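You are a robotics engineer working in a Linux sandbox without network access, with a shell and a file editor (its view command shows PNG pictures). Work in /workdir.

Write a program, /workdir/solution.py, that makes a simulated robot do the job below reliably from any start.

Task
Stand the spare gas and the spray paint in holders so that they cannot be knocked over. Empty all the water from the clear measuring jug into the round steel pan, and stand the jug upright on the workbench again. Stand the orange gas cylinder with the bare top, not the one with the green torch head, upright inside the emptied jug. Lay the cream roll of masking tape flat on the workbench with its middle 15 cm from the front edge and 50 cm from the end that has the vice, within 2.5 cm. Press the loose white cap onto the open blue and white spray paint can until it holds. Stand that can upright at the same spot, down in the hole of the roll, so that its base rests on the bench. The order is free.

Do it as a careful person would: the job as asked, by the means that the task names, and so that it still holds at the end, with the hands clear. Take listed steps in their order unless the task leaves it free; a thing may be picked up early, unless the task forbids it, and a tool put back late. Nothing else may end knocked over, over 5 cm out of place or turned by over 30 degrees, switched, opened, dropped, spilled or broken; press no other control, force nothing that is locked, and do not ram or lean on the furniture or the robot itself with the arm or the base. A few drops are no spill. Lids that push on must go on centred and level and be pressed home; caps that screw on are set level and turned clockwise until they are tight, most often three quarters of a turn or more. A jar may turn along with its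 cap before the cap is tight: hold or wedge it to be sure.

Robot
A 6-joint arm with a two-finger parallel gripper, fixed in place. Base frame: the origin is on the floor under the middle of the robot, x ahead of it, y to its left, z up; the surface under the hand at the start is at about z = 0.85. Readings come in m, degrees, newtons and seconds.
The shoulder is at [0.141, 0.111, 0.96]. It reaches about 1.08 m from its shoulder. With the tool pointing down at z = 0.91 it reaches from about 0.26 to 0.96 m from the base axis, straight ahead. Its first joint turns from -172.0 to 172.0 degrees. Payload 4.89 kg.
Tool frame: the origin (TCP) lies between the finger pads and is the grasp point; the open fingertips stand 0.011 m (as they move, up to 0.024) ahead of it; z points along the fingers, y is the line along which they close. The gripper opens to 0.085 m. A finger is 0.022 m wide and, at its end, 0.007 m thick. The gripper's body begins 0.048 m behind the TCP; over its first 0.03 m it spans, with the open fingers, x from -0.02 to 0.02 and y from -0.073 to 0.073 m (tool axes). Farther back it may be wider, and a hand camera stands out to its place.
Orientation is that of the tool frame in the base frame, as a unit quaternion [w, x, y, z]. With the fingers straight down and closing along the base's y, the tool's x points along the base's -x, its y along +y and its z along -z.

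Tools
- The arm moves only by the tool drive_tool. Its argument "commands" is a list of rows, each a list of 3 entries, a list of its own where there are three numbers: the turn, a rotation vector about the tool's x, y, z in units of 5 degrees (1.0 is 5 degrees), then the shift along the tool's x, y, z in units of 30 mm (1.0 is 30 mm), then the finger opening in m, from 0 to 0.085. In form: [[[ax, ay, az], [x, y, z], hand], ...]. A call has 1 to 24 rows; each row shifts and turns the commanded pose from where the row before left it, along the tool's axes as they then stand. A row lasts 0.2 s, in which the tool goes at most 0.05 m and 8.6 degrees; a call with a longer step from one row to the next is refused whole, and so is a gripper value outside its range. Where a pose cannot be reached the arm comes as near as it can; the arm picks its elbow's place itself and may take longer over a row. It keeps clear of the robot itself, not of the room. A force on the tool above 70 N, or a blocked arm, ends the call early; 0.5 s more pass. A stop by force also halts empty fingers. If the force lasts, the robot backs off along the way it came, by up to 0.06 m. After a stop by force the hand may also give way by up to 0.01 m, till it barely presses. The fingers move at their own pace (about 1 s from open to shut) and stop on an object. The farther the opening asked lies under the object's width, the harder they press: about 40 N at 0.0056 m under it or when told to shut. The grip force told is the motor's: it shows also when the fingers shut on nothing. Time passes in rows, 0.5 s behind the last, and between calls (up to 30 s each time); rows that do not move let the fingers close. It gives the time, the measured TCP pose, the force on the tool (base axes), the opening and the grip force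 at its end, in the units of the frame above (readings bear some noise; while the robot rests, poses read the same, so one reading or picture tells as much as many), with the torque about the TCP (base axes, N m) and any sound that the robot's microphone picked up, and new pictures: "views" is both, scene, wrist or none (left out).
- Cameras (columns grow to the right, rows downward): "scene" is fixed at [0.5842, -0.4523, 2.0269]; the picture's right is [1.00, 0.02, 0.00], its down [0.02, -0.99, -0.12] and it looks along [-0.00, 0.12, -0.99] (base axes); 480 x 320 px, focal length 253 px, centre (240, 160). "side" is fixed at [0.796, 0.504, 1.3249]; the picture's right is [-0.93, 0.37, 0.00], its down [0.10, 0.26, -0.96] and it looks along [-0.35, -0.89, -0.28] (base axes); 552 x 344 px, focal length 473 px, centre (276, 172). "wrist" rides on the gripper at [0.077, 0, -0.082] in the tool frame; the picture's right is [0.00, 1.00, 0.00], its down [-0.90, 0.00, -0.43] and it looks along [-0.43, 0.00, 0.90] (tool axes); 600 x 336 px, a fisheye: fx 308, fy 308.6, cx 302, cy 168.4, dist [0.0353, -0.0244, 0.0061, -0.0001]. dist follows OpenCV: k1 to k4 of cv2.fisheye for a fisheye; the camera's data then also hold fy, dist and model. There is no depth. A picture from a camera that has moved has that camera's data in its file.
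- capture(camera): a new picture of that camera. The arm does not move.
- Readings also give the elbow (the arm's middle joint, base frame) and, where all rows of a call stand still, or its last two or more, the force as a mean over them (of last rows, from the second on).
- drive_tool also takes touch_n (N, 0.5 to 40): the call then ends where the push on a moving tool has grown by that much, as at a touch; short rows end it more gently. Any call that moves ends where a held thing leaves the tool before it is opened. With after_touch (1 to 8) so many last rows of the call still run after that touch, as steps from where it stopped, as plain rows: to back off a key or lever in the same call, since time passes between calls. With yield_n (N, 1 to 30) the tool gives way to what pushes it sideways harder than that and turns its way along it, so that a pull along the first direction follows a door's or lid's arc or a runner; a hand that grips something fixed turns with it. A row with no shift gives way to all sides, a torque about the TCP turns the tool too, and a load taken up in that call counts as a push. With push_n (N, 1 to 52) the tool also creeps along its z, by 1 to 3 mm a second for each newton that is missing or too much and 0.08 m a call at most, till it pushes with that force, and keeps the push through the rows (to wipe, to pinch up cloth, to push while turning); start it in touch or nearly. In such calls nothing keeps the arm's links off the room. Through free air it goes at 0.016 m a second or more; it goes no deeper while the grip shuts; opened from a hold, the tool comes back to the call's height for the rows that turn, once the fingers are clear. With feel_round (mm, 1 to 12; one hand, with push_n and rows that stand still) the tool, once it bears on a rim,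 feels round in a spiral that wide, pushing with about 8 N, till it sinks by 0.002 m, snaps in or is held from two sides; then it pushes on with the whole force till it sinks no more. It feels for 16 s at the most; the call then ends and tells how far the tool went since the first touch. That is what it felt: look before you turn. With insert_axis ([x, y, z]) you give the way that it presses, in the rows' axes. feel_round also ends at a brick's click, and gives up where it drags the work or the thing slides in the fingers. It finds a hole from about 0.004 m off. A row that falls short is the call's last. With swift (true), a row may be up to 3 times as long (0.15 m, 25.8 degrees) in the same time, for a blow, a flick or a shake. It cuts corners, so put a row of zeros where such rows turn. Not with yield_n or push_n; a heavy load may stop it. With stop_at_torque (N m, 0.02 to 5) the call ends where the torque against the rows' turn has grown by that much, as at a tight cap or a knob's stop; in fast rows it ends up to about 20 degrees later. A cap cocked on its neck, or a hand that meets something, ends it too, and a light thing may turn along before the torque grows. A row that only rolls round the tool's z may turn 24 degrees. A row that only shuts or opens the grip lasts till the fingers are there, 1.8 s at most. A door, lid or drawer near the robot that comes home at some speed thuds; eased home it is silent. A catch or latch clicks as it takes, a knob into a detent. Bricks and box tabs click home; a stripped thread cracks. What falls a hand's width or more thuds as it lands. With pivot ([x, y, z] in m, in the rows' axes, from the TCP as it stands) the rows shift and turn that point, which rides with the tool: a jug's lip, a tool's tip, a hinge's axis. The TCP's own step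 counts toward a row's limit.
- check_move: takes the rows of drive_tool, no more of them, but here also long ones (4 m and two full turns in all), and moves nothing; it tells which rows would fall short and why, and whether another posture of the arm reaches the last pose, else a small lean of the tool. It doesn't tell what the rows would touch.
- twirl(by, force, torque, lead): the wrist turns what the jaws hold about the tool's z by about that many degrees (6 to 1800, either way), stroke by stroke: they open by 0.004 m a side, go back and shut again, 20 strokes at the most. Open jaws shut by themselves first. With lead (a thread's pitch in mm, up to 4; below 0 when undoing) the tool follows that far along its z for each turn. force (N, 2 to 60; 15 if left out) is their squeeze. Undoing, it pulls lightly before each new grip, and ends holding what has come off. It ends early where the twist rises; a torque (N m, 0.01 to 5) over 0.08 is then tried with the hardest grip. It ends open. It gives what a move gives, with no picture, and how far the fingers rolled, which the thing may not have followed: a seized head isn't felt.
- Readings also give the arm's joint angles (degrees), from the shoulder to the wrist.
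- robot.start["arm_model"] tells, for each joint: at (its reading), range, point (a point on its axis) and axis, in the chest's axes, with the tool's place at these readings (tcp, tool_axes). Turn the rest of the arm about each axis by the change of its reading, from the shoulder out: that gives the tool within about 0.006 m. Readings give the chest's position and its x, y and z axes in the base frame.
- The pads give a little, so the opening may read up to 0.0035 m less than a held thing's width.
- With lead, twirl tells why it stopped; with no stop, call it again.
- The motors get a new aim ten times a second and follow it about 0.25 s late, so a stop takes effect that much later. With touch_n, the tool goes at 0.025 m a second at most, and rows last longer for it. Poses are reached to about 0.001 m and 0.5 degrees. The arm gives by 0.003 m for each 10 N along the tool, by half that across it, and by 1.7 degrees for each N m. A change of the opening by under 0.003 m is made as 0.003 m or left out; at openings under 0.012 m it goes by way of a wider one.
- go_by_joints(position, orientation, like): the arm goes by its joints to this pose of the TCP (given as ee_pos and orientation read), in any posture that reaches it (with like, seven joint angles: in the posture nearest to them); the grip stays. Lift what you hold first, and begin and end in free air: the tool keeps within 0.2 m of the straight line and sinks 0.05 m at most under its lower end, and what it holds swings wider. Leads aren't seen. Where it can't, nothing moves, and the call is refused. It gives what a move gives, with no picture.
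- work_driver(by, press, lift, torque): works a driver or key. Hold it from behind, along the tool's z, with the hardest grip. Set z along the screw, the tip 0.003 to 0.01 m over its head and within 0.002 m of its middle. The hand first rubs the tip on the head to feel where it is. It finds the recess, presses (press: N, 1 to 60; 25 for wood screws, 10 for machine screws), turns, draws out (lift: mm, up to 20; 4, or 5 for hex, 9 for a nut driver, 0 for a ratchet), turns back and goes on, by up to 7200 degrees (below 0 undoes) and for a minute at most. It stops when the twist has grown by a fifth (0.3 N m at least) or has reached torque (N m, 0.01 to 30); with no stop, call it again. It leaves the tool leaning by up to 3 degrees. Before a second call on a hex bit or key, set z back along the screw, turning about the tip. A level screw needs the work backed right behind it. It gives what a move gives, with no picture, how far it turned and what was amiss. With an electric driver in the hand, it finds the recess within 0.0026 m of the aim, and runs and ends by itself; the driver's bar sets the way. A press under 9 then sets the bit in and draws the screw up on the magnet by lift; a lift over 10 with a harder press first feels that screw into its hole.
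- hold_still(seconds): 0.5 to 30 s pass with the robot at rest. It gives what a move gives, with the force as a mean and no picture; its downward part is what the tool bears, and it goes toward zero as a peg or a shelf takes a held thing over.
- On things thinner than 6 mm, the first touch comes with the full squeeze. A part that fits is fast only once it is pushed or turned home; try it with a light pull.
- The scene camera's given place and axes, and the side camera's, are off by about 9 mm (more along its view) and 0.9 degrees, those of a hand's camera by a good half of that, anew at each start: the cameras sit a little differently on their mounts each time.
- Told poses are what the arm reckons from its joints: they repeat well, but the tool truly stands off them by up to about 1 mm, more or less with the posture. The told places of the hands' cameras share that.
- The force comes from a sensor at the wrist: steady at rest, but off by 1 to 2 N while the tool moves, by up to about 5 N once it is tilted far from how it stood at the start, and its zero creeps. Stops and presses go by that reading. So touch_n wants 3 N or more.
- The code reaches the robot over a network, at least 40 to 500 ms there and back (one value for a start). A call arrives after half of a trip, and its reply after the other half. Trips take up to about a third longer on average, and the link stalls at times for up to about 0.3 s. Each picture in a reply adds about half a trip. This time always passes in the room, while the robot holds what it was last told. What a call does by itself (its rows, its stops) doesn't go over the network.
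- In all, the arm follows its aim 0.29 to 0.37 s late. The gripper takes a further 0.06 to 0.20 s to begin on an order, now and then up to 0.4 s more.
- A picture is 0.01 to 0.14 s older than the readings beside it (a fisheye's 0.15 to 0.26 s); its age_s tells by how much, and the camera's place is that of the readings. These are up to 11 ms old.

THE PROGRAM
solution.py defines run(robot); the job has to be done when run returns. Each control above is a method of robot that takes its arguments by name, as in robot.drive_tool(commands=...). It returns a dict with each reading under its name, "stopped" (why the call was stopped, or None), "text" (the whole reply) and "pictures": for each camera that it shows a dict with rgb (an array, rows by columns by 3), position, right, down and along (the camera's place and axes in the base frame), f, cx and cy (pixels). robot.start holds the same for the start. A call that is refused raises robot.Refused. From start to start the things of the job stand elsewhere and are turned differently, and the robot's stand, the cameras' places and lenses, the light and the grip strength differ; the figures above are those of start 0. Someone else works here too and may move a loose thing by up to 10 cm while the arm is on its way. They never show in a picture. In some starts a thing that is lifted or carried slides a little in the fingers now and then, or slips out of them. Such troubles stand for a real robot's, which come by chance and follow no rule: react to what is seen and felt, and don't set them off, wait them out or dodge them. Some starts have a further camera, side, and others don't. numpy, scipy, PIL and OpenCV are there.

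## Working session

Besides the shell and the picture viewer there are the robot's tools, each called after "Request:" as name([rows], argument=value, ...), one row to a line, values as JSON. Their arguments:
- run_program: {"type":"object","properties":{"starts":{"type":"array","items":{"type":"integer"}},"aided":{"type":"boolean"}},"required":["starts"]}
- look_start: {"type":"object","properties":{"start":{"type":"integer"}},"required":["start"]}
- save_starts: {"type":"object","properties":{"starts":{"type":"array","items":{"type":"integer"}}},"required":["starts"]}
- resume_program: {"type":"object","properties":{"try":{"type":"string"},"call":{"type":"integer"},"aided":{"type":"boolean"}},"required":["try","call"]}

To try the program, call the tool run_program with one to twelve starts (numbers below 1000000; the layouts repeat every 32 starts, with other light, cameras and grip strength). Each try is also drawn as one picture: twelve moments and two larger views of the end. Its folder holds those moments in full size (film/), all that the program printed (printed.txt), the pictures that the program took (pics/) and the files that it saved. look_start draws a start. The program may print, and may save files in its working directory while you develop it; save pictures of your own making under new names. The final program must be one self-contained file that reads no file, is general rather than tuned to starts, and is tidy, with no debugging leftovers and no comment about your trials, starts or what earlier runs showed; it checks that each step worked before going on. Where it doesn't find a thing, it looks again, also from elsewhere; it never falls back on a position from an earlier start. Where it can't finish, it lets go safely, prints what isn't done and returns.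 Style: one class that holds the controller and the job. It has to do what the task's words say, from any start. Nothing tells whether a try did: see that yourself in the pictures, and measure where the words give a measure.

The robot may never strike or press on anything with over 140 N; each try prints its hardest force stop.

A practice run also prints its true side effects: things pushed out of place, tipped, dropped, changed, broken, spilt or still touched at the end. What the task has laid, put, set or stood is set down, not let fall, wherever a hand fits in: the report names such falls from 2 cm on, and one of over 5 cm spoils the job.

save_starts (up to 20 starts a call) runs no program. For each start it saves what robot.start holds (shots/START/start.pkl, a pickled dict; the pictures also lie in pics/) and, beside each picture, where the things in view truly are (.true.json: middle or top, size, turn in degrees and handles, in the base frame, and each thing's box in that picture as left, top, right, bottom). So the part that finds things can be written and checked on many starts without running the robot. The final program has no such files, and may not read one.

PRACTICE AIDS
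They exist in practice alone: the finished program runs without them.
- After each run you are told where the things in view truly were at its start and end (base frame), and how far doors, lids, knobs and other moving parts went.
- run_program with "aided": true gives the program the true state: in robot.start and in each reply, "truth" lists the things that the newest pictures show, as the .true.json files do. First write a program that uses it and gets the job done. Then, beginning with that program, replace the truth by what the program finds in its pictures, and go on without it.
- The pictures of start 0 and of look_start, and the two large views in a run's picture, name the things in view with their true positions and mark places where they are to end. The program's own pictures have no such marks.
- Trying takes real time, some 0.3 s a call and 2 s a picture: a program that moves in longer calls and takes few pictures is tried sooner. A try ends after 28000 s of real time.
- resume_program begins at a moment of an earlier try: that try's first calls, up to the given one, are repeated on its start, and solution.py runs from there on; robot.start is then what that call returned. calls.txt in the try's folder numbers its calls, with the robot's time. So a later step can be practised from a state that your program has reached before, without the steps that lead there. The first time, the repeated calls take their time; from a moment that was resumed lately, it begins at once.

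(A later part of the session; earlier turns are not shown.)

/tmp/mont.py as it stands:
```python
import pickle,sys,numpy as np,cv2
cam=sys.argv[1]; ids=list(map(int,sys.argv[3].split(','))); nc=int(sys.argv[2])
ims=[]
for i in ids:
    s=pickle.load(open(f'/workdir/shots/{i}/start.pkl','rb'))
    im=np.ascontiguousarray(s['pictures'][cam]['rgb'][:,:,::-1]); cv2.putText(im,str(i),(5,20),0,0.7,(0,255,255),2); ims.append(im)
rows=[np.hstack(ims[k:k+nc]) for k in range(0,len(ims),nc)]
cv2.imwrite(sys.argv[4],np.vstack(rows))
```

View /workdir/v/m0.png

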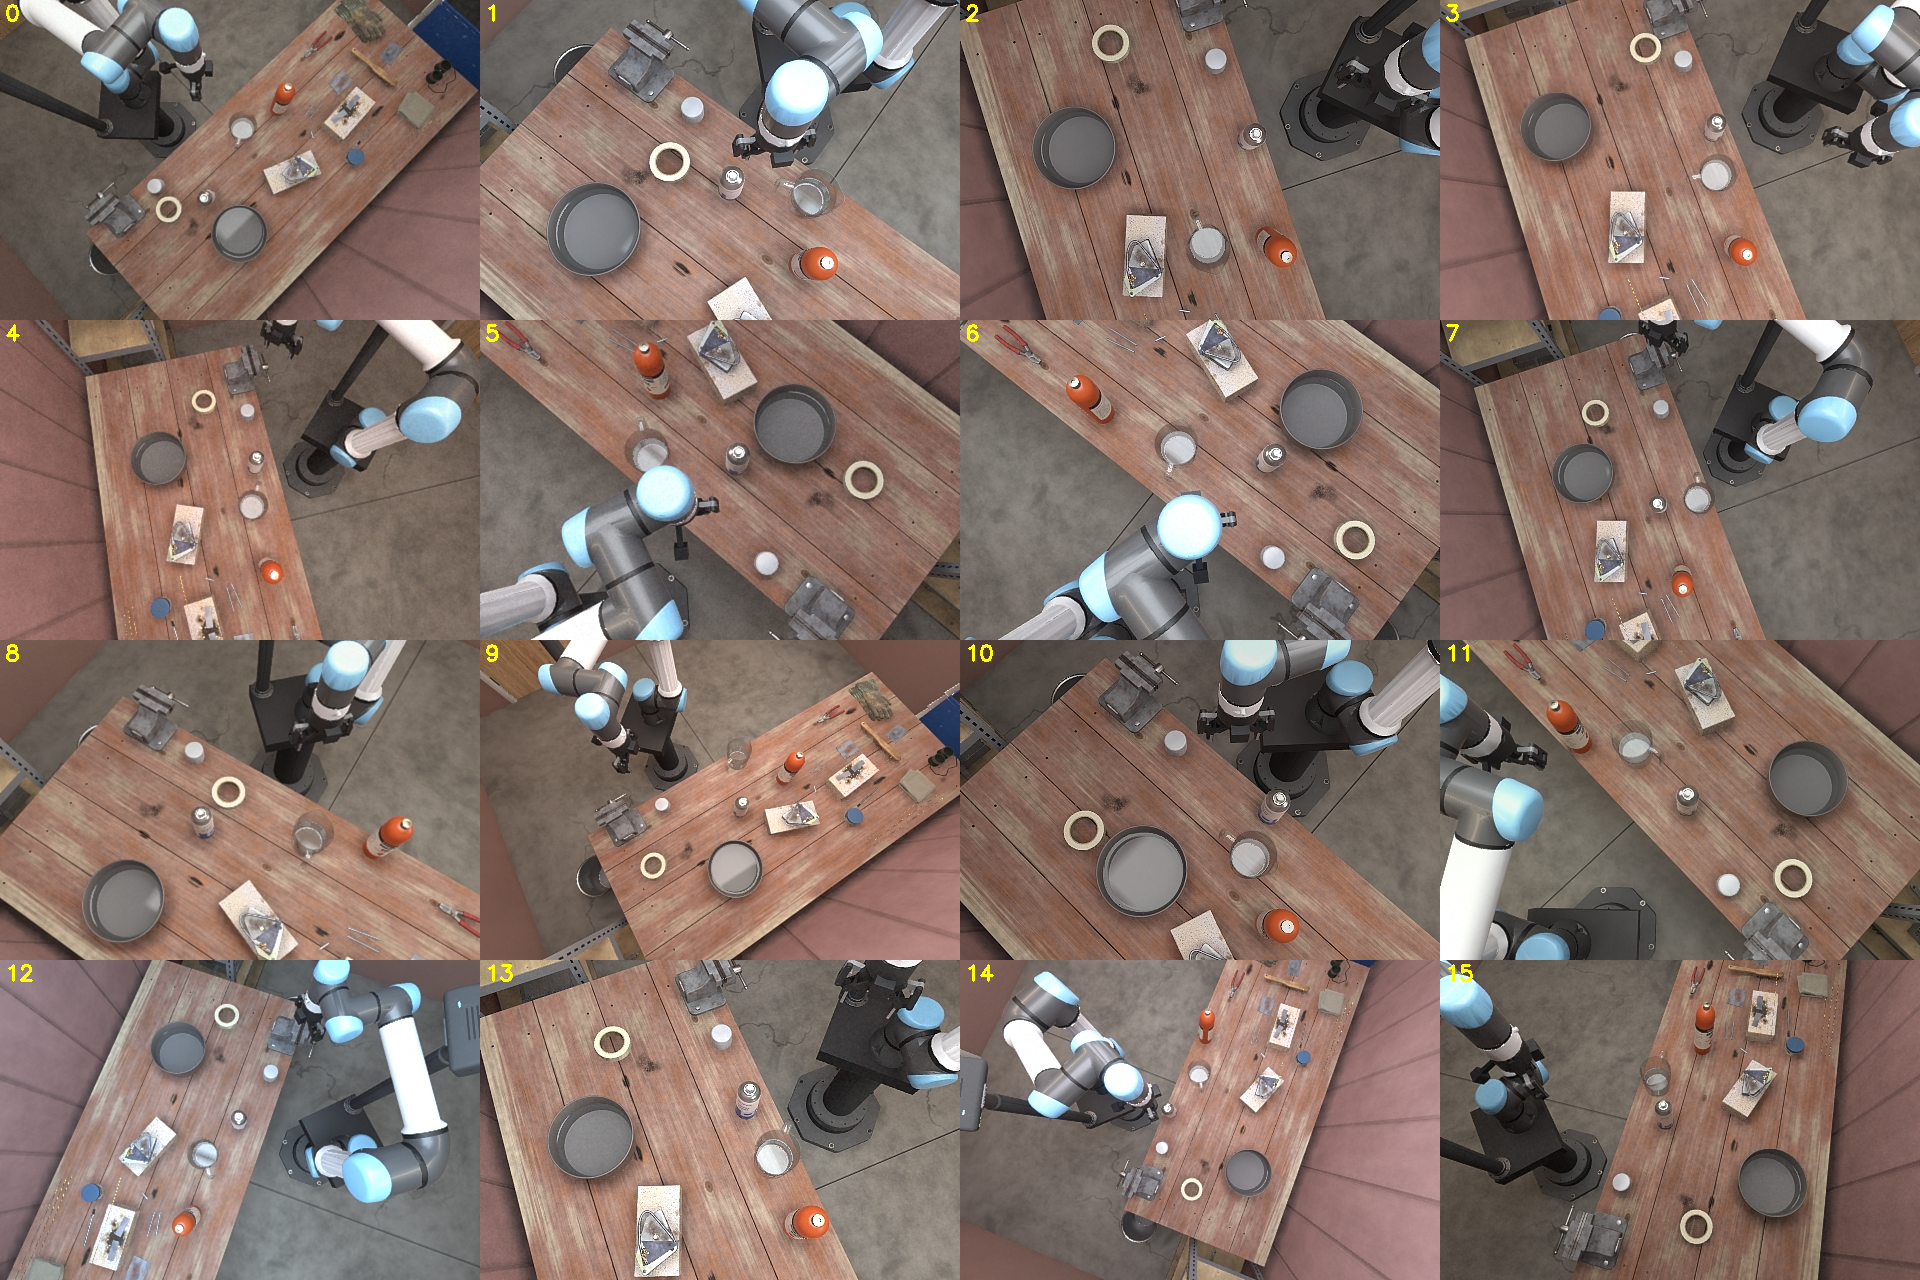

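View /workdir/v/m1.png

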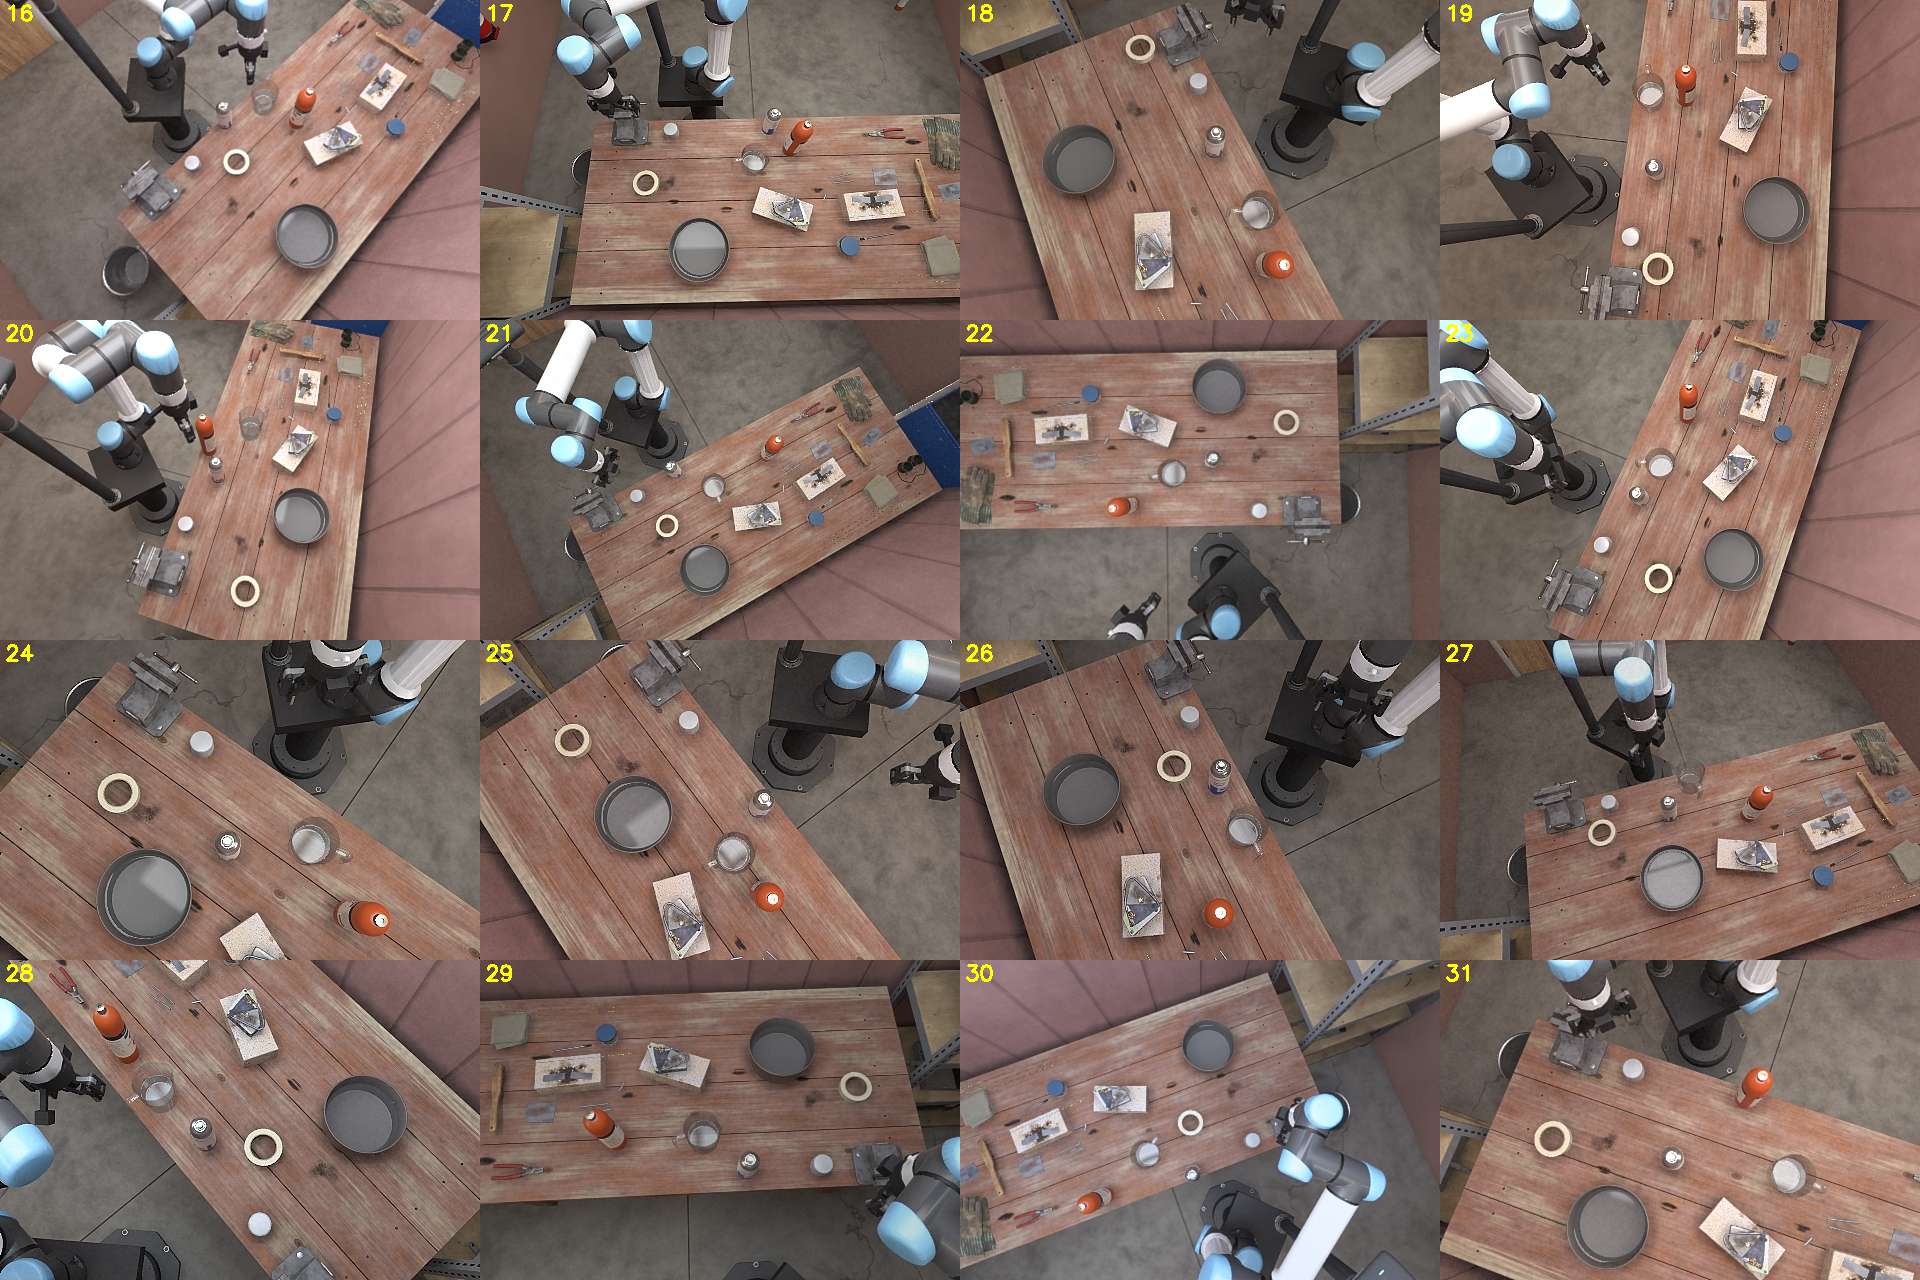

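```bash
cd /workdir; python3 /tmp/mont.py side 3 0,1,2,3,4,5,6,7,8,9,10,11 v/m0.png;  python3 /tmp/mont.py wrist 3 0,1,2,3,4,5,6,7,8,9,10,11 v/m1.png
```

```text
(no output)
```

View /workdir/v/m0.png

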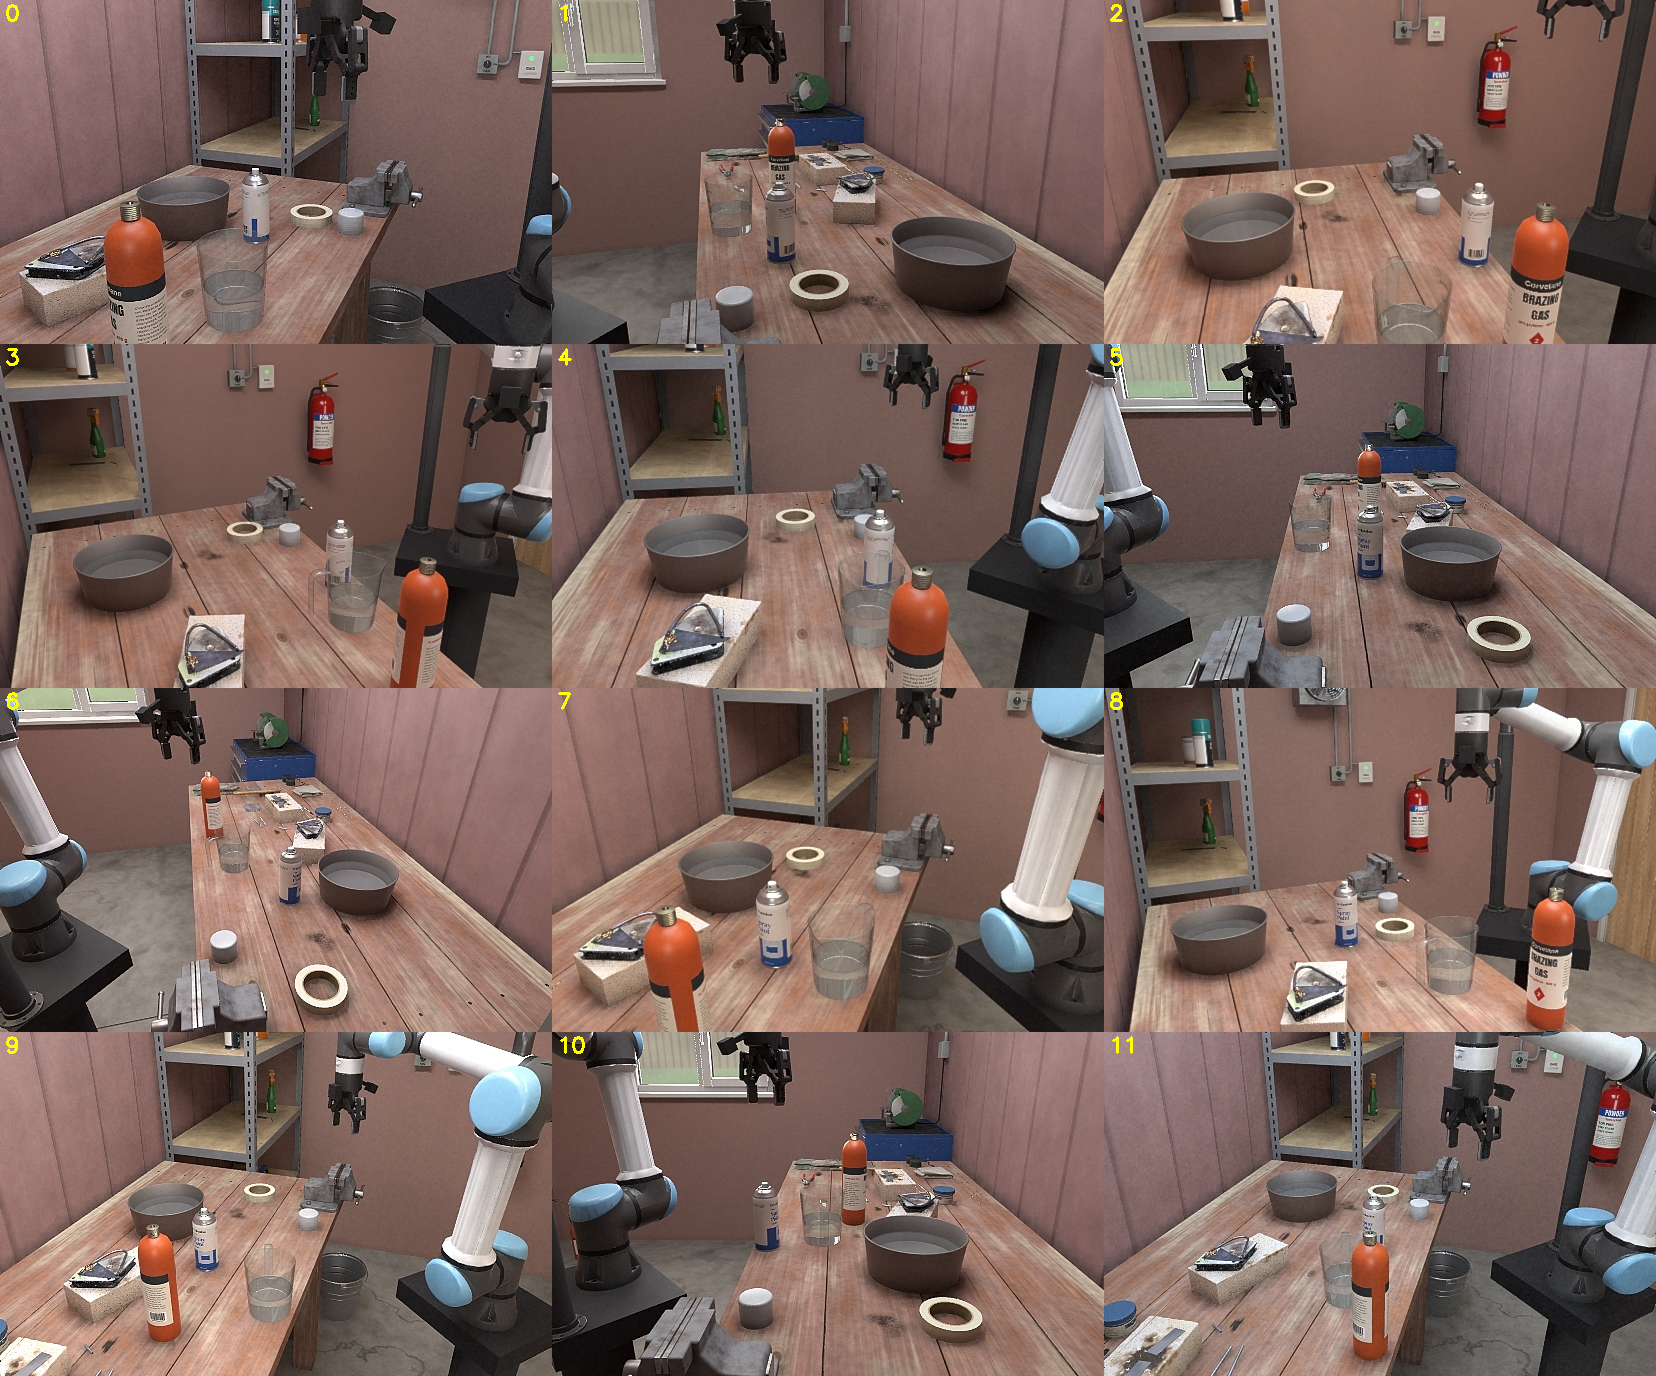

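View /workdir/v/m1.png

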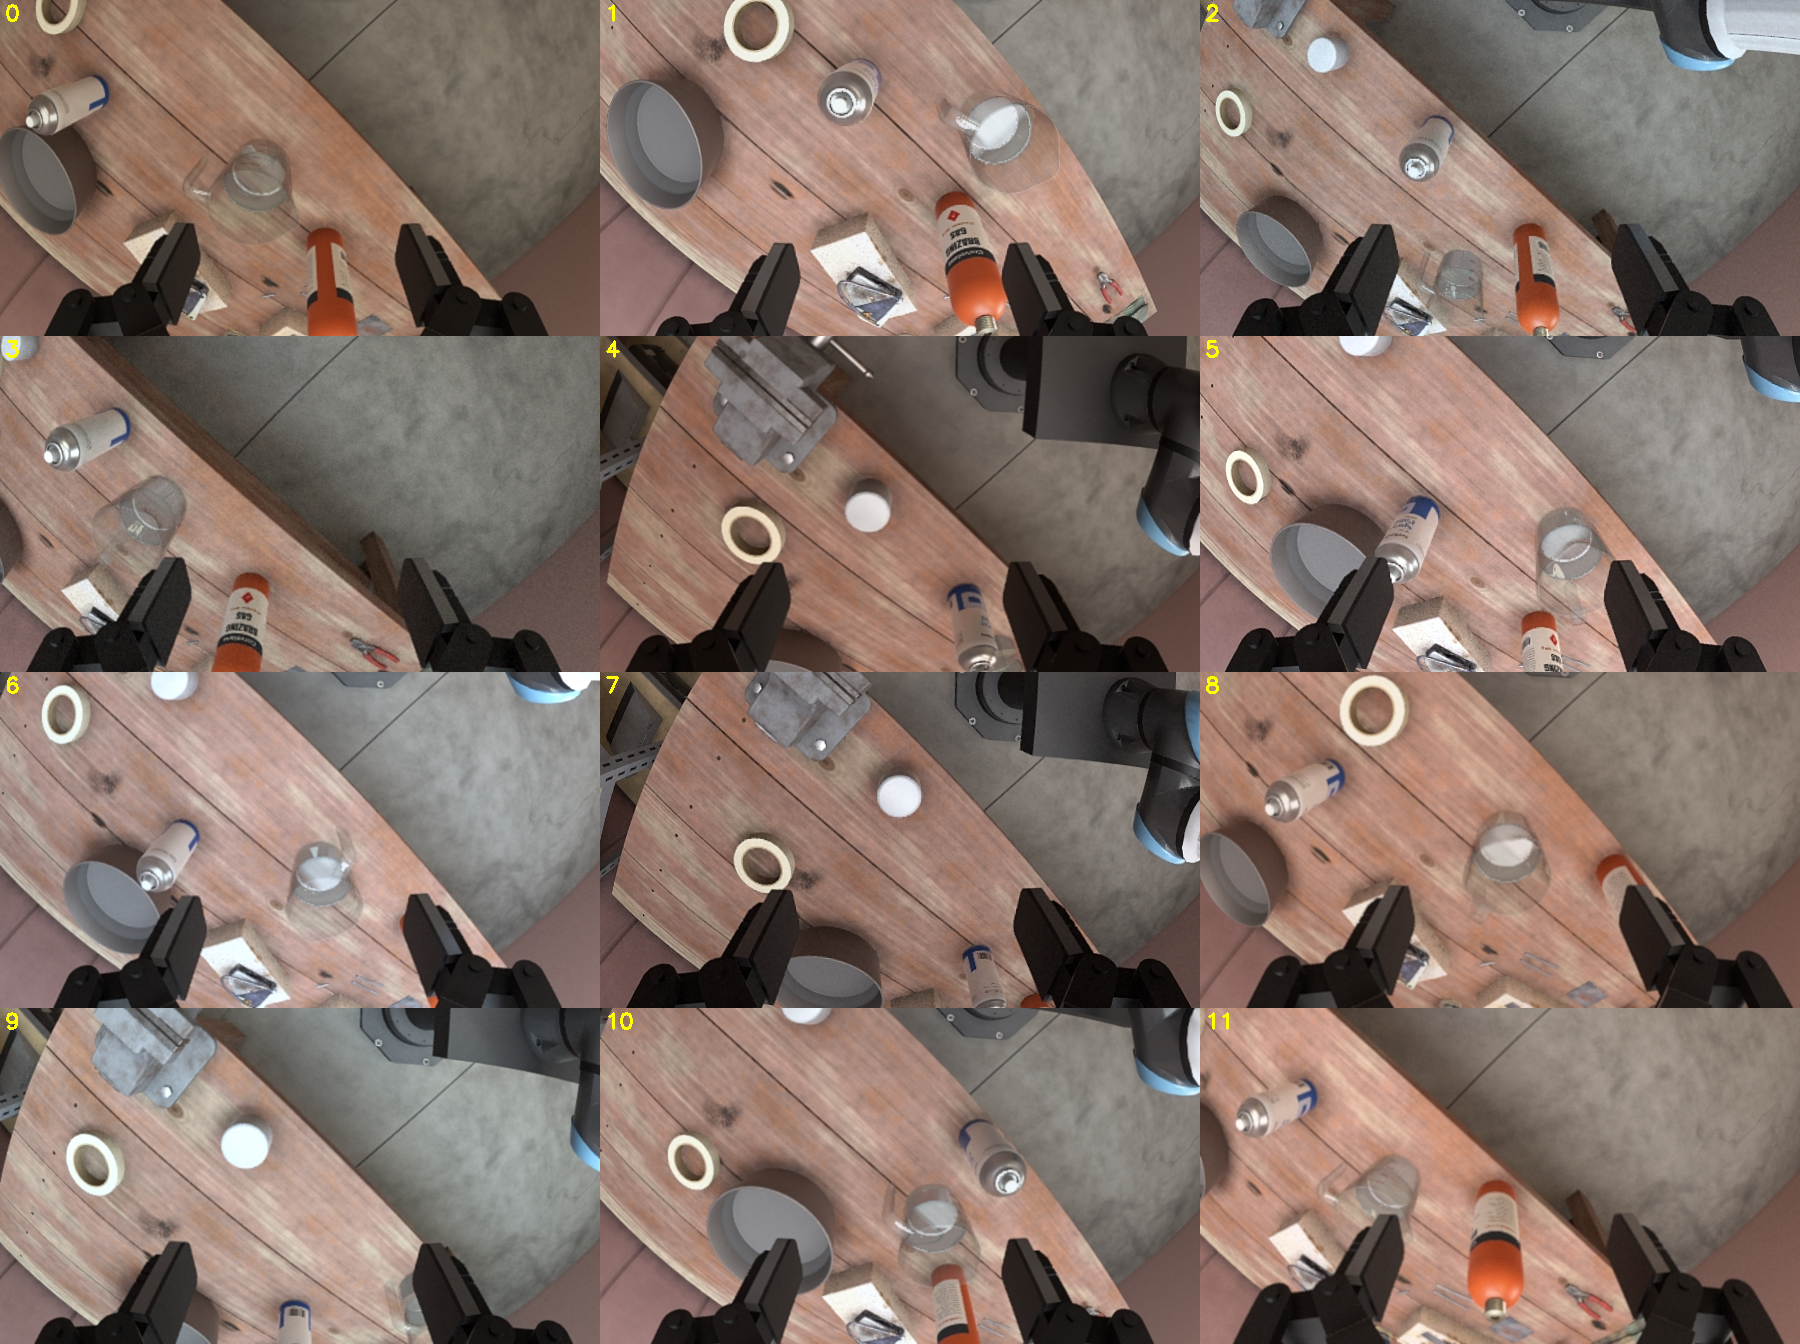

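```bash
mkdir -p /workdir/dev; cd /workdir/dev; cat > base0.py <<'E'
import math, pickle, time
import numpy as np, cv2
from scipy.spatial.transform import Rotation as Rot

def pose(p,R):
    T=np.eye(4); T[:3,:3]=R; T[:3,3]=p; return T
def rz(a): return Rot.from_euler('z',a,degrees=True).as_matrix()
def ry(a): return Rot.from_euler('y',a,degrees=True).as_matrix()
def rx(a): return Rot.from_euler('x',a,degrees=True).as_matrix()
DOWN=np.diag([-1.,1,-1])
def tool_R(az,tilt=0,roll=0):
    "tool leaning by tilt from straight down toward azimuth az; camera on the near/under side for roll 0"
    return rz(az)@ry(-tilt)@DOWN@rz(roll)
class B:
    def __init__(s,robot):
        s.r=robot; s.last=robot.start; s.hand=0.085; s.cmd=s.meas(); s.log=[]
        s.truth={}; s.upd(robot.start)
    def upd(s,rep):
        s.last=rep
        tr=rep.get('truth')
        if tr:
            if isinstance(tr,dict): tr=[t for v in tr.values() for t in (v['things'] if isinstance(v,dict) else v)]
            for t in tr: s.truth[t['name']]=t
    def meas(s):
        q=s.last['orientation']; return pose(s.last['ee_pos'],Rot.from_quat([q[1],q[2],q[3],q[0]]).as_matrix())
    def rows(s,A,Ts,hand):
        out=[]
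        for T in Ts:
            D=np.linalg.inv(A)@T
            out.append([list(map(float,np.degrees(Rot.from_matrix(D[:3,:3]).as_rotvec())/5)),list(map(float,D[:3,3]/0.03)),float(hand)]); A=T
        return out
    def line(s,A,T,step,deg):
        rv=Rot.from_matrix(A[:3,:3].T@T[:3,:3]).as_rotvec()
        n=max(1,math.ceil(max(np.linalg.norm(T[:3,3]-A[:3,3])/step,np.degrees(np.linalg.norm(rv))/deg)))
        return [pose(A[:3,3]+(T[:3,3]-A[:3,3])*k/n,A[:3,:3]@Rot.from_rotvec(rv*k/n).as_matrix()) for k in range(1,n+1)]
    def follow(s,Ts,tag='',**kw):
        for i in range(0,len(Ts),24):
            part=Ts[i:i+24]
            rep=s.r.drive_tool(commands=s.rows(s.cmd,part,s.hand),**kw); s.upd(rep)
            s.cmd=part[-1]
            if rep['stopped']:
                s.cmd=s.meas(); print('STOP',tag,rep['stopped']); break
        s.show(tag); return rep
    def show(s,tag):
        M=s.meas(); rep=s.last
        print(tag,'t',rep['t'],'p',rep['ee_pos'],'err mm',np.round((M[:3,3]-s.cmd[:3,3])*1000,1),'deg',np.round(np.degrees(Rot.from_matrix(M[:3,:3]@s.cmd[:3,:3].T).as_rotvec()),2),'F',rep['force'],'M',rep['wrist_torque'],'op',rep['opening'],rep['finger_force'],'q',rep['joint angles'])
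    def go(s,p,R=None,step=0.04,deg=8,tag='',**kw):
        T=pose(p,s.cmd[:3,:3] if R is None else R)
        return s.follow(s.line(s.cmd,T,step,deg),tag,**kw)
    def grip(s,w,tag='grip'):
        s.hand=w; return s.follow([s.cmd],tag)
    def still(s,tag='still',t=0.6):
        s.upd(s.r.hold_still(seconds=t)); s.show(tag)
    def snap(s,cam='wrist',tag=''):
        rep=s.r.capture(camera=cam); s.upd(rep)
        s.log.append(dict(tag=tag,cam=cam,pic=rep['pictures'][cam],T=s.meas(),truth=dict(s.truth)))
        return rep
    def save(s): pickle.dump(s.log,open('log.pkl','wb'))
E
cat > e1.py <<'E'
def run(robot):
    b=B(robot); print(robot.start['truth']); print([k for k in dir(robot) if not k.startswith('_')])
    j=np.array(b.truth['measuring jug']['centre'])
    b.go([0.5,-0.2,1.25],tag='a'); print(b.last['text']); print(b.last.keys())
    rep=b.snap(); print(rep['text']); print(rep.keys())
    b.go([j[0]-0.03,j[1],1.15],tag='b'); b.snap()
    b.go([j[0]-0.03,j[1],1.06],tag='c'); b.snap()
    b.go([j[0]+0.03,j[1],1.12],tool_R(0,-25),tag='d'); b.snap()
    b.go([j[0]-0.10,j[1]+0.02,1.08],tool_R(-14,30),tag='e'); b.snap()
    b.go([0.5,-0.2,1.2],tool_R(-45,0),tag='f')
    for nm,z in (('spray can',1.10),('masking tape',0.98)):
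        c=np.array(b.truth[nm]['centre'])
        b.go([c[0],c[1],1.2],tool_R(-45,0),tag=nm);
        b.go([c[0],c[1],z],tag=nm); b.snap()
        b.go([c[0],c[1],1.2],tag=nm)
    b.go([0.212,-0.453,1.2]); b.go([0.212,-0.453,0.99]); b.snap()
    b.go([0.212,-0.453,1.2]); b.go([0.36,-0.41,1.1],tool_R(-45,35)); b.snap()
    b.go([0.5,-0.2,1.25],tool_R(0,0)); b.go([0.66,-0.076,1.18],tool_R(0,35)); b.snap()
    b.go([0.74,-0.076,1.19],tool_R(0,10)); b.snap()
    b.save()
E
cat base0.py e1.py > ../solution.py
```

```text
(no output)
```

Request:
run_program(starts=[0], aided=true)

```text
start 0: the program crashed; ended at 3 s after 2 calls; force stops 0; side effects: none; picture: runs/003_start0/film.png
truly, at the start (base frame, m): measuring jug middle [0.594, -0.206, 0.922], turned -104.0 degrees; quench pan middle [0.593, -0.641, 0.9], turned -25.0 degrees; workbench top top [0.813, -0.318, 0.85], turned -135.0 degrees; gas cylinder middle [0.763, -0.076, 0.988], turned 127.0 degrees; masking tape middle [0.273, -0.554, 0.862], turned 50.0 degrees; spray can middle [0.45, -0.496, 0.939], turned -27.0 degrees
truly, at the end (base frame, m): measuring jug middle [0.594, -0.206, 0.922], turned -104.0 degrees; quench pan middle [0.593, -0.641, 0.9], turned -25.0 degrees; workbench top top [0.813, -0.318, 0.85], turned -135.0 degrees; gas cylinder middle [0.763, -0.076, 0.988], turned 127.0 degrees; masking tape middle [0.273, -0.554, 0.862], turned 50.0 degrees; spray can middle [0.45, -0.496, 0.939], turned -27.0 degrees
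[{'name': 'measuring jug', 'centre': [0.594, -0.206, 0.922], 'size': [0.173, 0.12, 0.145], 'yaw': -104.0, 'tilt': 0, 'foot_top_z': [0.85, 0.995], 'handles': [[0.574, -0.284, 0.93]]}, {'name': 'quench pan', 'centre': [0.593, -0.641, 0.9], 'size': [0.232, 0.228, 0.1], 'yaw': -25.0, 'tilt': 0, 'foot_top_z': [0.85, 0.95]}, {'name': 'workbench top', 'top': [0.813, -0.318, 0.85], 'size': [1.76, 0.76], 'yaw': -135.0}, {'name': 'gas cylinder', 'centre': [0.763, -0.076, 0.988], 'size': [0.073, 0.073, 0.276], 'yaw': 127.0, 'tilt': 0, 'foot_top_z': [0.85, 1.126]}, {'name': 'masking tape', 'centre': [0.273, -0.554, 0.862], 'size': [0.112, 0.112, 0.025], 'yaw': 50.0, 'tilt': 0, 'foot_top_z': [0.85, 0.875]}, {'name': 'spray can', 'centre': [0.45, -0.496, 0.939], 'size': [0.066, 0.066, 0.179], 'yaw': -27.0, 'tilt': 0, 'foot_top_z': [0.85, 1.029]}]
['Refused', 'start']
a t 1.5 p [0.4995, -0.2002, 1.25] err mm [-0.5 -0.2  0. ] deg [0.11 0.11 0.  ] F [-0.3, 0.3, 0.4] M [-0.07, -0.04, -0.01] op 0.0851 0.1 q [-40.6, -1.7, 0.0, 75.8, 74.1, 90.0, -40.6]
t: 1.5
ee_pos: [0.4995, -0.2002, 1.25]
orientation: [0.0, 0.0, 1.0, 0.001]
force: [-0.3, 0.3, 0.4]
wrist_torque: [-0.07, -0.04, -0.01]
opening: 0.0851
finger_force: 0.1
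joint angles: [-40.6, -1.7, 0.0, 75.8, 74.1, 90.0, -40.6]
elbow: [0.055, 0.014, 1.3849]
joints allow a turn about the tool's z of: [210.0, -130.0]
chest position: [-0.0001, -0.0002, 0.96]
chest axes: [[1.0, 0.0, 0.0], [0.0, 1.0, 0.0], [0.0, 0.0, 1.0]]
dict_keys(['stopped', 'text', 't', 'ee_pos', 'orientation', 'force', 'wrist_torque', 'opening', 'finger_force', 'joint angles', 'elbow', "joints allow a turn about the tool's z of", 'chest position', 'chest axes', 'truth', 'pictures'])
Traceback (most recent call last):
  File "solution.py", line 63, in run
    rep=b.snap(); print(rep['text']); print(rep.keys())
  File "solution.py", line 56, in snap
    s.log.append(dict(tag=tag,cam=cam,pic=rep['pictures'][cam],T=s.meas(),truth=dict(s.truth)))
                                                                 ~~~~~~^^
  File "solution.py", line 25, in meas
    q=s.last['orientation']; return pose(s.last['ee_pos'],Rot.from_quat([q[1],q[2],q[3],q[0]]).as_matrix())
      ~~~~~~^^^^^^^^^^^^^^^
KeyError: 'orientation'
```

```bash
cd /workdir/dev; python3 - <<'E'
s=open('base0.py').read()
s=s.replace("        s.last=rep\n","        if 'ee_pos' in rep: s.last=rep\n")
open('base0.py','w').write(s)
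E
cat base0.py e1.py > ../solution.py
```

```text
(no output)
```

Request:
run_program(starts=[0], aided=true)

```text
start 0: the program ran to its end; ended at 50 s after 30 calls; force stops 0; side effects: none; picture: runs/004_start0/film.png
truly, at the start (base frame, m): measuring jug middle [0.594, -0.206, 0.922], turned -104.0 degrees; quench pan middle [0.593, -0.641, 0.9], turned -25.0 degrees; workbench top top [0.813, -0.318, 0.85], turned -135.0 degrees; gas cylinder middle [0.763, -0.076, 0.988], turned 127.0 degrees; masking tape middle [0.273, -0.554, 0.862], turned 50.0 degrees; spray can middle [0.45, -0.496, 0.939], turned -27.0 degrees
truly, at the end (base frame, m): measuring jug middle [0.594, -0.206, 0.922], turned -104.0 degrees; quench pan middle [0.593, -0.641, 0.9], turned -25.0 degrees; workbench top top [0.813, -0.318, 0.85], turned -135.0 degrees; gas cylinder middle [0.763, -0.076, 0.988], turned 127.0 degrees; masking tape middle [0.273, -0.554, 0.862], turned 50.0 degrees; spray can middle [0.45, -0.496, 0.939], turned -27.0 degrees; steel strip middle [1.03, -0.125, 0.915], turned -141.0 degrees; short bar offcut middle [0.926, -0.198, 0.853], turned -73.0 degrees; brazed steel bracket middle [0.831, -0.377, 0.94], turned -135.0 degrees; welding magnet middle [0.851, -0.373, 0.925], turned -135.0 degrees; fire brick middle [0.82, -0.378, 0.882], turned -156.0 degrees
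truly, parts that move: vice jaw slides from 0 (shut) to 80 (open) mm: 0 at the start, 0 to 0 on the way, 0 at the end; vice screw bar turns from 0 (shut) to 200 (open) degrees: 0 at the start, 0 to 0 on the way, 0 at the end
81.8, 90.1, 4.6]
spray can t 18.9 p [0.4496, -0.4958, 1.1995] err mm [-0.4  0.2 -0.5] deg [ 0.    0.   -0.03] F [0.1, 0.2, 0.0] M [-0.02, 0.03, -0.01] op 0.0851 0.0 q [-64.1, 18.1, 0.0, 60.5, 78.5, 90.0, -19.1]
spray can t 20.6 p [0.4488, -0.4953, 1.1] err mm [-1.2  0.7  0. ] deg [ 0.    0.   -0.03] F [-0.2, -0.2, 0.3] M [0.01, -0.03, -0.02] op 0.0851 0.1 q [-64.1, 17.0, 0.0, 76.6, 93.6, 90.0, -19.1]
spray can t 23.1 p [0.4486, -0.4956, 1.2004] err mm [-1.4  0.4  0.4] deg [-0.15 -0.06 -0.03] F [-0.2, -0.3, -0.6] M [0.05, -0.02, -0.02] op 0.0851 0.1 q [-64.1, 17.9, 0.0, 60.6, 78.7, 90.1, -19.1]
masking tape t 25.3 p [0.2724, -0.5532, 1.2004] err mm [-0.6  0.8  0.4] deg [-0.04 -0.11 -0.03] F [0.1, 0.3, 0.2] M [-0.04, 0.04, 0.0] op 0.0851 0.1 q [-82.1, 12.3, 0.0, 67.8, 80.2, 89.9, -37.0]
masking tape t 27.8 p [0.2722, -0.5536, 0.9801] err mm [-0.8  0.4  0.1] deg [ 0.    0.   -0.03] F [-0.2, -0.1, 0.3] M [0.0, -0.02, 0.0] op 0.0851 0.1 q [-82.1, 15.6, 0.0, 96.5, 112.1, 90.0, -37.0]
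masking tape t 30.9 p [0.2725, -0.5537, 1.2001] err mm [-0.5  0.3  0.1] deg [-0.15 -0.06 -0.03] F [0.6, -0.1, -0.5] M [0.02, 0.09, -0.02] op 0.0851 0.1 q [-82.0, 12.3, 0.0, 67.9, 80.3, 90.1, -37.0]
 t 32.6 p [0.2112, -0.4524, 1.2003] err mm [-0.8  0.6  0.3] deg [-0.3  -0.12 -0.03] F [-0.1, 0.0, 0.0] M [0.01, 0.0, -0.02] op 0.0851 0.1 q [-87.9, -4.2, 0.0, 85.7, 81.7, 89.9, -42.8]
 t 35.0 p [0.2114, -0.4525, 0.9907] err mm [-0.6  0.5  0.7] deg [ 0.    0.   -0.03] F [-0.1, -0.7, 0.5] M [0.09, 0.0, -0.02] op 0.0851 0.1 q [-87.8, -0.5, 0.0, 113.3, 112.9, 90.0, -42.7]
 t 38.1 p [0.2114, -0.4526, 1.2003] err mm [-0.6  0.4  0.3] deg [-0.11  0.04 -0.03] F [0.1, -0.1, -0.1] M [0.02, 0.03, -0.02] op 0.0851 0.0 q [-87.8, -4.1, 0.0, 85.6, 81.7, 90.0, -42.7]
 t 40.5 p [0.3597, -0.4101, 1.1002] err mm [-0.3 -0.1  0.2] deg [0.02 0.12 0.13] F [-2.5, 0.0, -1.0] M [-0.06, -0.35, 0.15] op 0.0851 0.1 q [-78.3, -15.3, 0.0, 123.4, 138.4, 71.7, -28.4]
 t 44.1 p [0.4995, -0.1996, 1.2496] err mm [-0.5  0.4 -0.4] deg [-0.34  0.    0.34] F [-0.3, 0.4, 0.2] M [-0.05, -0.05, -0.01] op 0.0851 0.1 q [-40.4, -1.9, 0.0, 76.1, 74.3, 90.3, -40.7]
 t 46.4 p [0.6587, -0.0752, 1.1799] err mm [-1.3  0.8 -0.1] deg [-0.03  0.31  0.11] F [-1.8, -0.3, -1.8] M [0.04, -0.32, 0.03] op 0.0851 0.0 q [-25.9, -3.4, 0.0, 101.9, 130.4, 75.6, -21.9]
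 t 49.0 p [0.7391, -0.0754, 1.1893] err mm [-0.9  0.6 -0.7] deg [-0.1   0.13 -0.12] F [-0.8, -0.1, -0.7] M [-0.01, -0.13, -0.01] op 0.0851 0.0 q [-18.8, 19.3, 0.0, 63.2, 91.9, 86.9, -18.5]
```

```bash
cd /workdir; ls -R runs/004_start0 | head -50; head -30 runs/004_start0/printed.txt | tail -8; cat > /tmp/logmont.py <<'E'
import pickle,sys,numpy as np,cv2
L=pickle.load(open(sys.argv[1],'rb')); nc=int(sys.argv[2]); sc=float(sys.argv[3])
ids=list(map(int,sys.argv[4].split(','))) if len(sys.argv)>4 else range(len(L))
ims=[]
for i in ids:
    im=np.ascontiguousarray(L[i]['pic']['rgb'][:,:,::-1]); im=cv2.resize(im,(int(600*sc),int(600*sc*im.shape[0]/im.shape[1])),interpolation=cv2.INTER_CUBIC)
    c=np.zeros((int(400*sc) if any(L[k]['cam']!='wrist' for k in ids) else int(336*sc),int(600*sc),3),np.uint8); c[:im.shape[0]]=im[:c.shape[0]]
    cv2.putText(c,f"{i} {L[i]['tag']}",(5,20),0,0.6,(0,255,255),2); ims.append(c)
while len(ims)%nc: ims.append(ims[0]*0)
cv2.imwrite('/workdir/v/m0.png',np.vstack([np.hstack(ims[k:k+nc]) for k in range(0,len(ims),nc)]))
E
python3 /tmp/logmont.py runs/004_start0/log.pkl 2 1.5 1,2,3,4,5,6,7,8,9,10
```

```text
runs/004_start0:
calls.txt
film
film.png
log.pkl
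pics
printed.txt
solution.py

runs/004_start0/film:
00_0s.png
01_7s.png
02_13s.png
03_13s.png
04_19s.png
05_25s.png
06_31s.png
07_38s.png
08_44s.png
09_44s.png
10_50s.png
11_50s.png

runs/004_start0/pics:
000_scene.json
000_scene.png
000_side.json
000_side.png
000_wrist.json
000_wrist.png
002_wrist.json
002_wrist.png
004_wrist.json
004_wrist.png
007_wrist.json
007_wrist.png
009_wrist.json
009_wrist.png
012_wrist.json
012_wrist.png
017_wrist.json
017_wrist.png
022_wrist.json
022_wrist.png
027_wrist.json
027_wrist.png
031_wrist.json
031_wrist.png
035_wrist.json
035_wrist.png
f t 16.2 p [0.4995, -0.1999, 1.1995] err mm [-0.5  0.1 -0.5] deg [-0.15 -0.06 -0.13] F [0.1, -0.1, -0.1] M [0.02, 0.03, -0.01] op 0.0851 0.1 q [-40.5, -3.3, 0.0, 84.9, 81.8, 90.1, 4.6]
spray can t 18.9 p [0.4496, -0.4958, 1.1995] err mm [-0.4  0.2 -0.5] deg [ 0.    0.   -0.03] F [0.1, 0.2, 0.0] M [-0.02, 0.03, -0.01] op 0.0851 0.0 q [-64.1, 18.1, 0.0, 60.5, 78.5, 90.0, -19.1]
spray can t 20.6 p [0.4488, -0.4953, 1.1] err mm [-1.2  0.7  0. ] deg [ 0.    0.   -0.03] F [-0.2, -0.2, 0.3] M [0.01, -0.03, -0.02] op 0.0851 0.1 q [-64.1, 17.0, 0.0, 76.6, 93.6, 90.0, -19.1]
spray can t 23.1 p [0.4486, -0.4956, 1.2004] err mm [-1.4  0.4  0.4] deg [-0.15 -0.06 -0.03] F [-0.2, -0.3, -0.6] M [0.05, -0.02, -0.02] op 0.0851 0.1 q [-64.1, 17.9, 0.0, 60.6, 78.7, 90.1, -19.1]
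masking tape t 25.3 p [0.2724, -0.5532, 1.2004] err mm [-0.6  0.8  0.4] deg [-0.04 -0.11 -0.03] F [0.1, 0.3, 0.2] M [-0.04, 0.04, 0.0] op 0.0851 0.1 q [-82.1, 12.3, 0.0, 67.8, 80.2, 89.9, -37.0]
masking tape t 27.8 p [0.2722, -0.5536, 0.9801] err mm [-0.8  0.4  0.1] deg [ 0.    0.   -0.03] F [-0.2, -0.1, 0.3] M [0.0, -0.02, 0.0] op 0.0851 0.1 q [-82.1, 15.6, 0.0, 96.5, 112.1, 90.0, -37.0]
masking tape t 30.9 p [0.2725, -0.5537, 1.2001] err mm [-0.5  0.3  0.1] deg [-0.15 -0.06 -0.03] F [0.6, -0.1, -0.5] M [0.02, 0.09, -0.02] op 0.0851 0.1 q [-82.0, 12.3, 0.0, 67.9, 80.3, 90.1, -37.0]
 t 32.6 p [0.2112, -0.4524, 1.2003] err mm [-0.8  0.6  0.3] deg [-0.3  -0.12 -0.03] F [-0.1, 0.0, 0.0] M [0.01, 0.0, -0.02] op 0.0851 0.1 q [-87.9, -4.2, 0.0, 85.7, 81.7, 89.9, -42.8]
```

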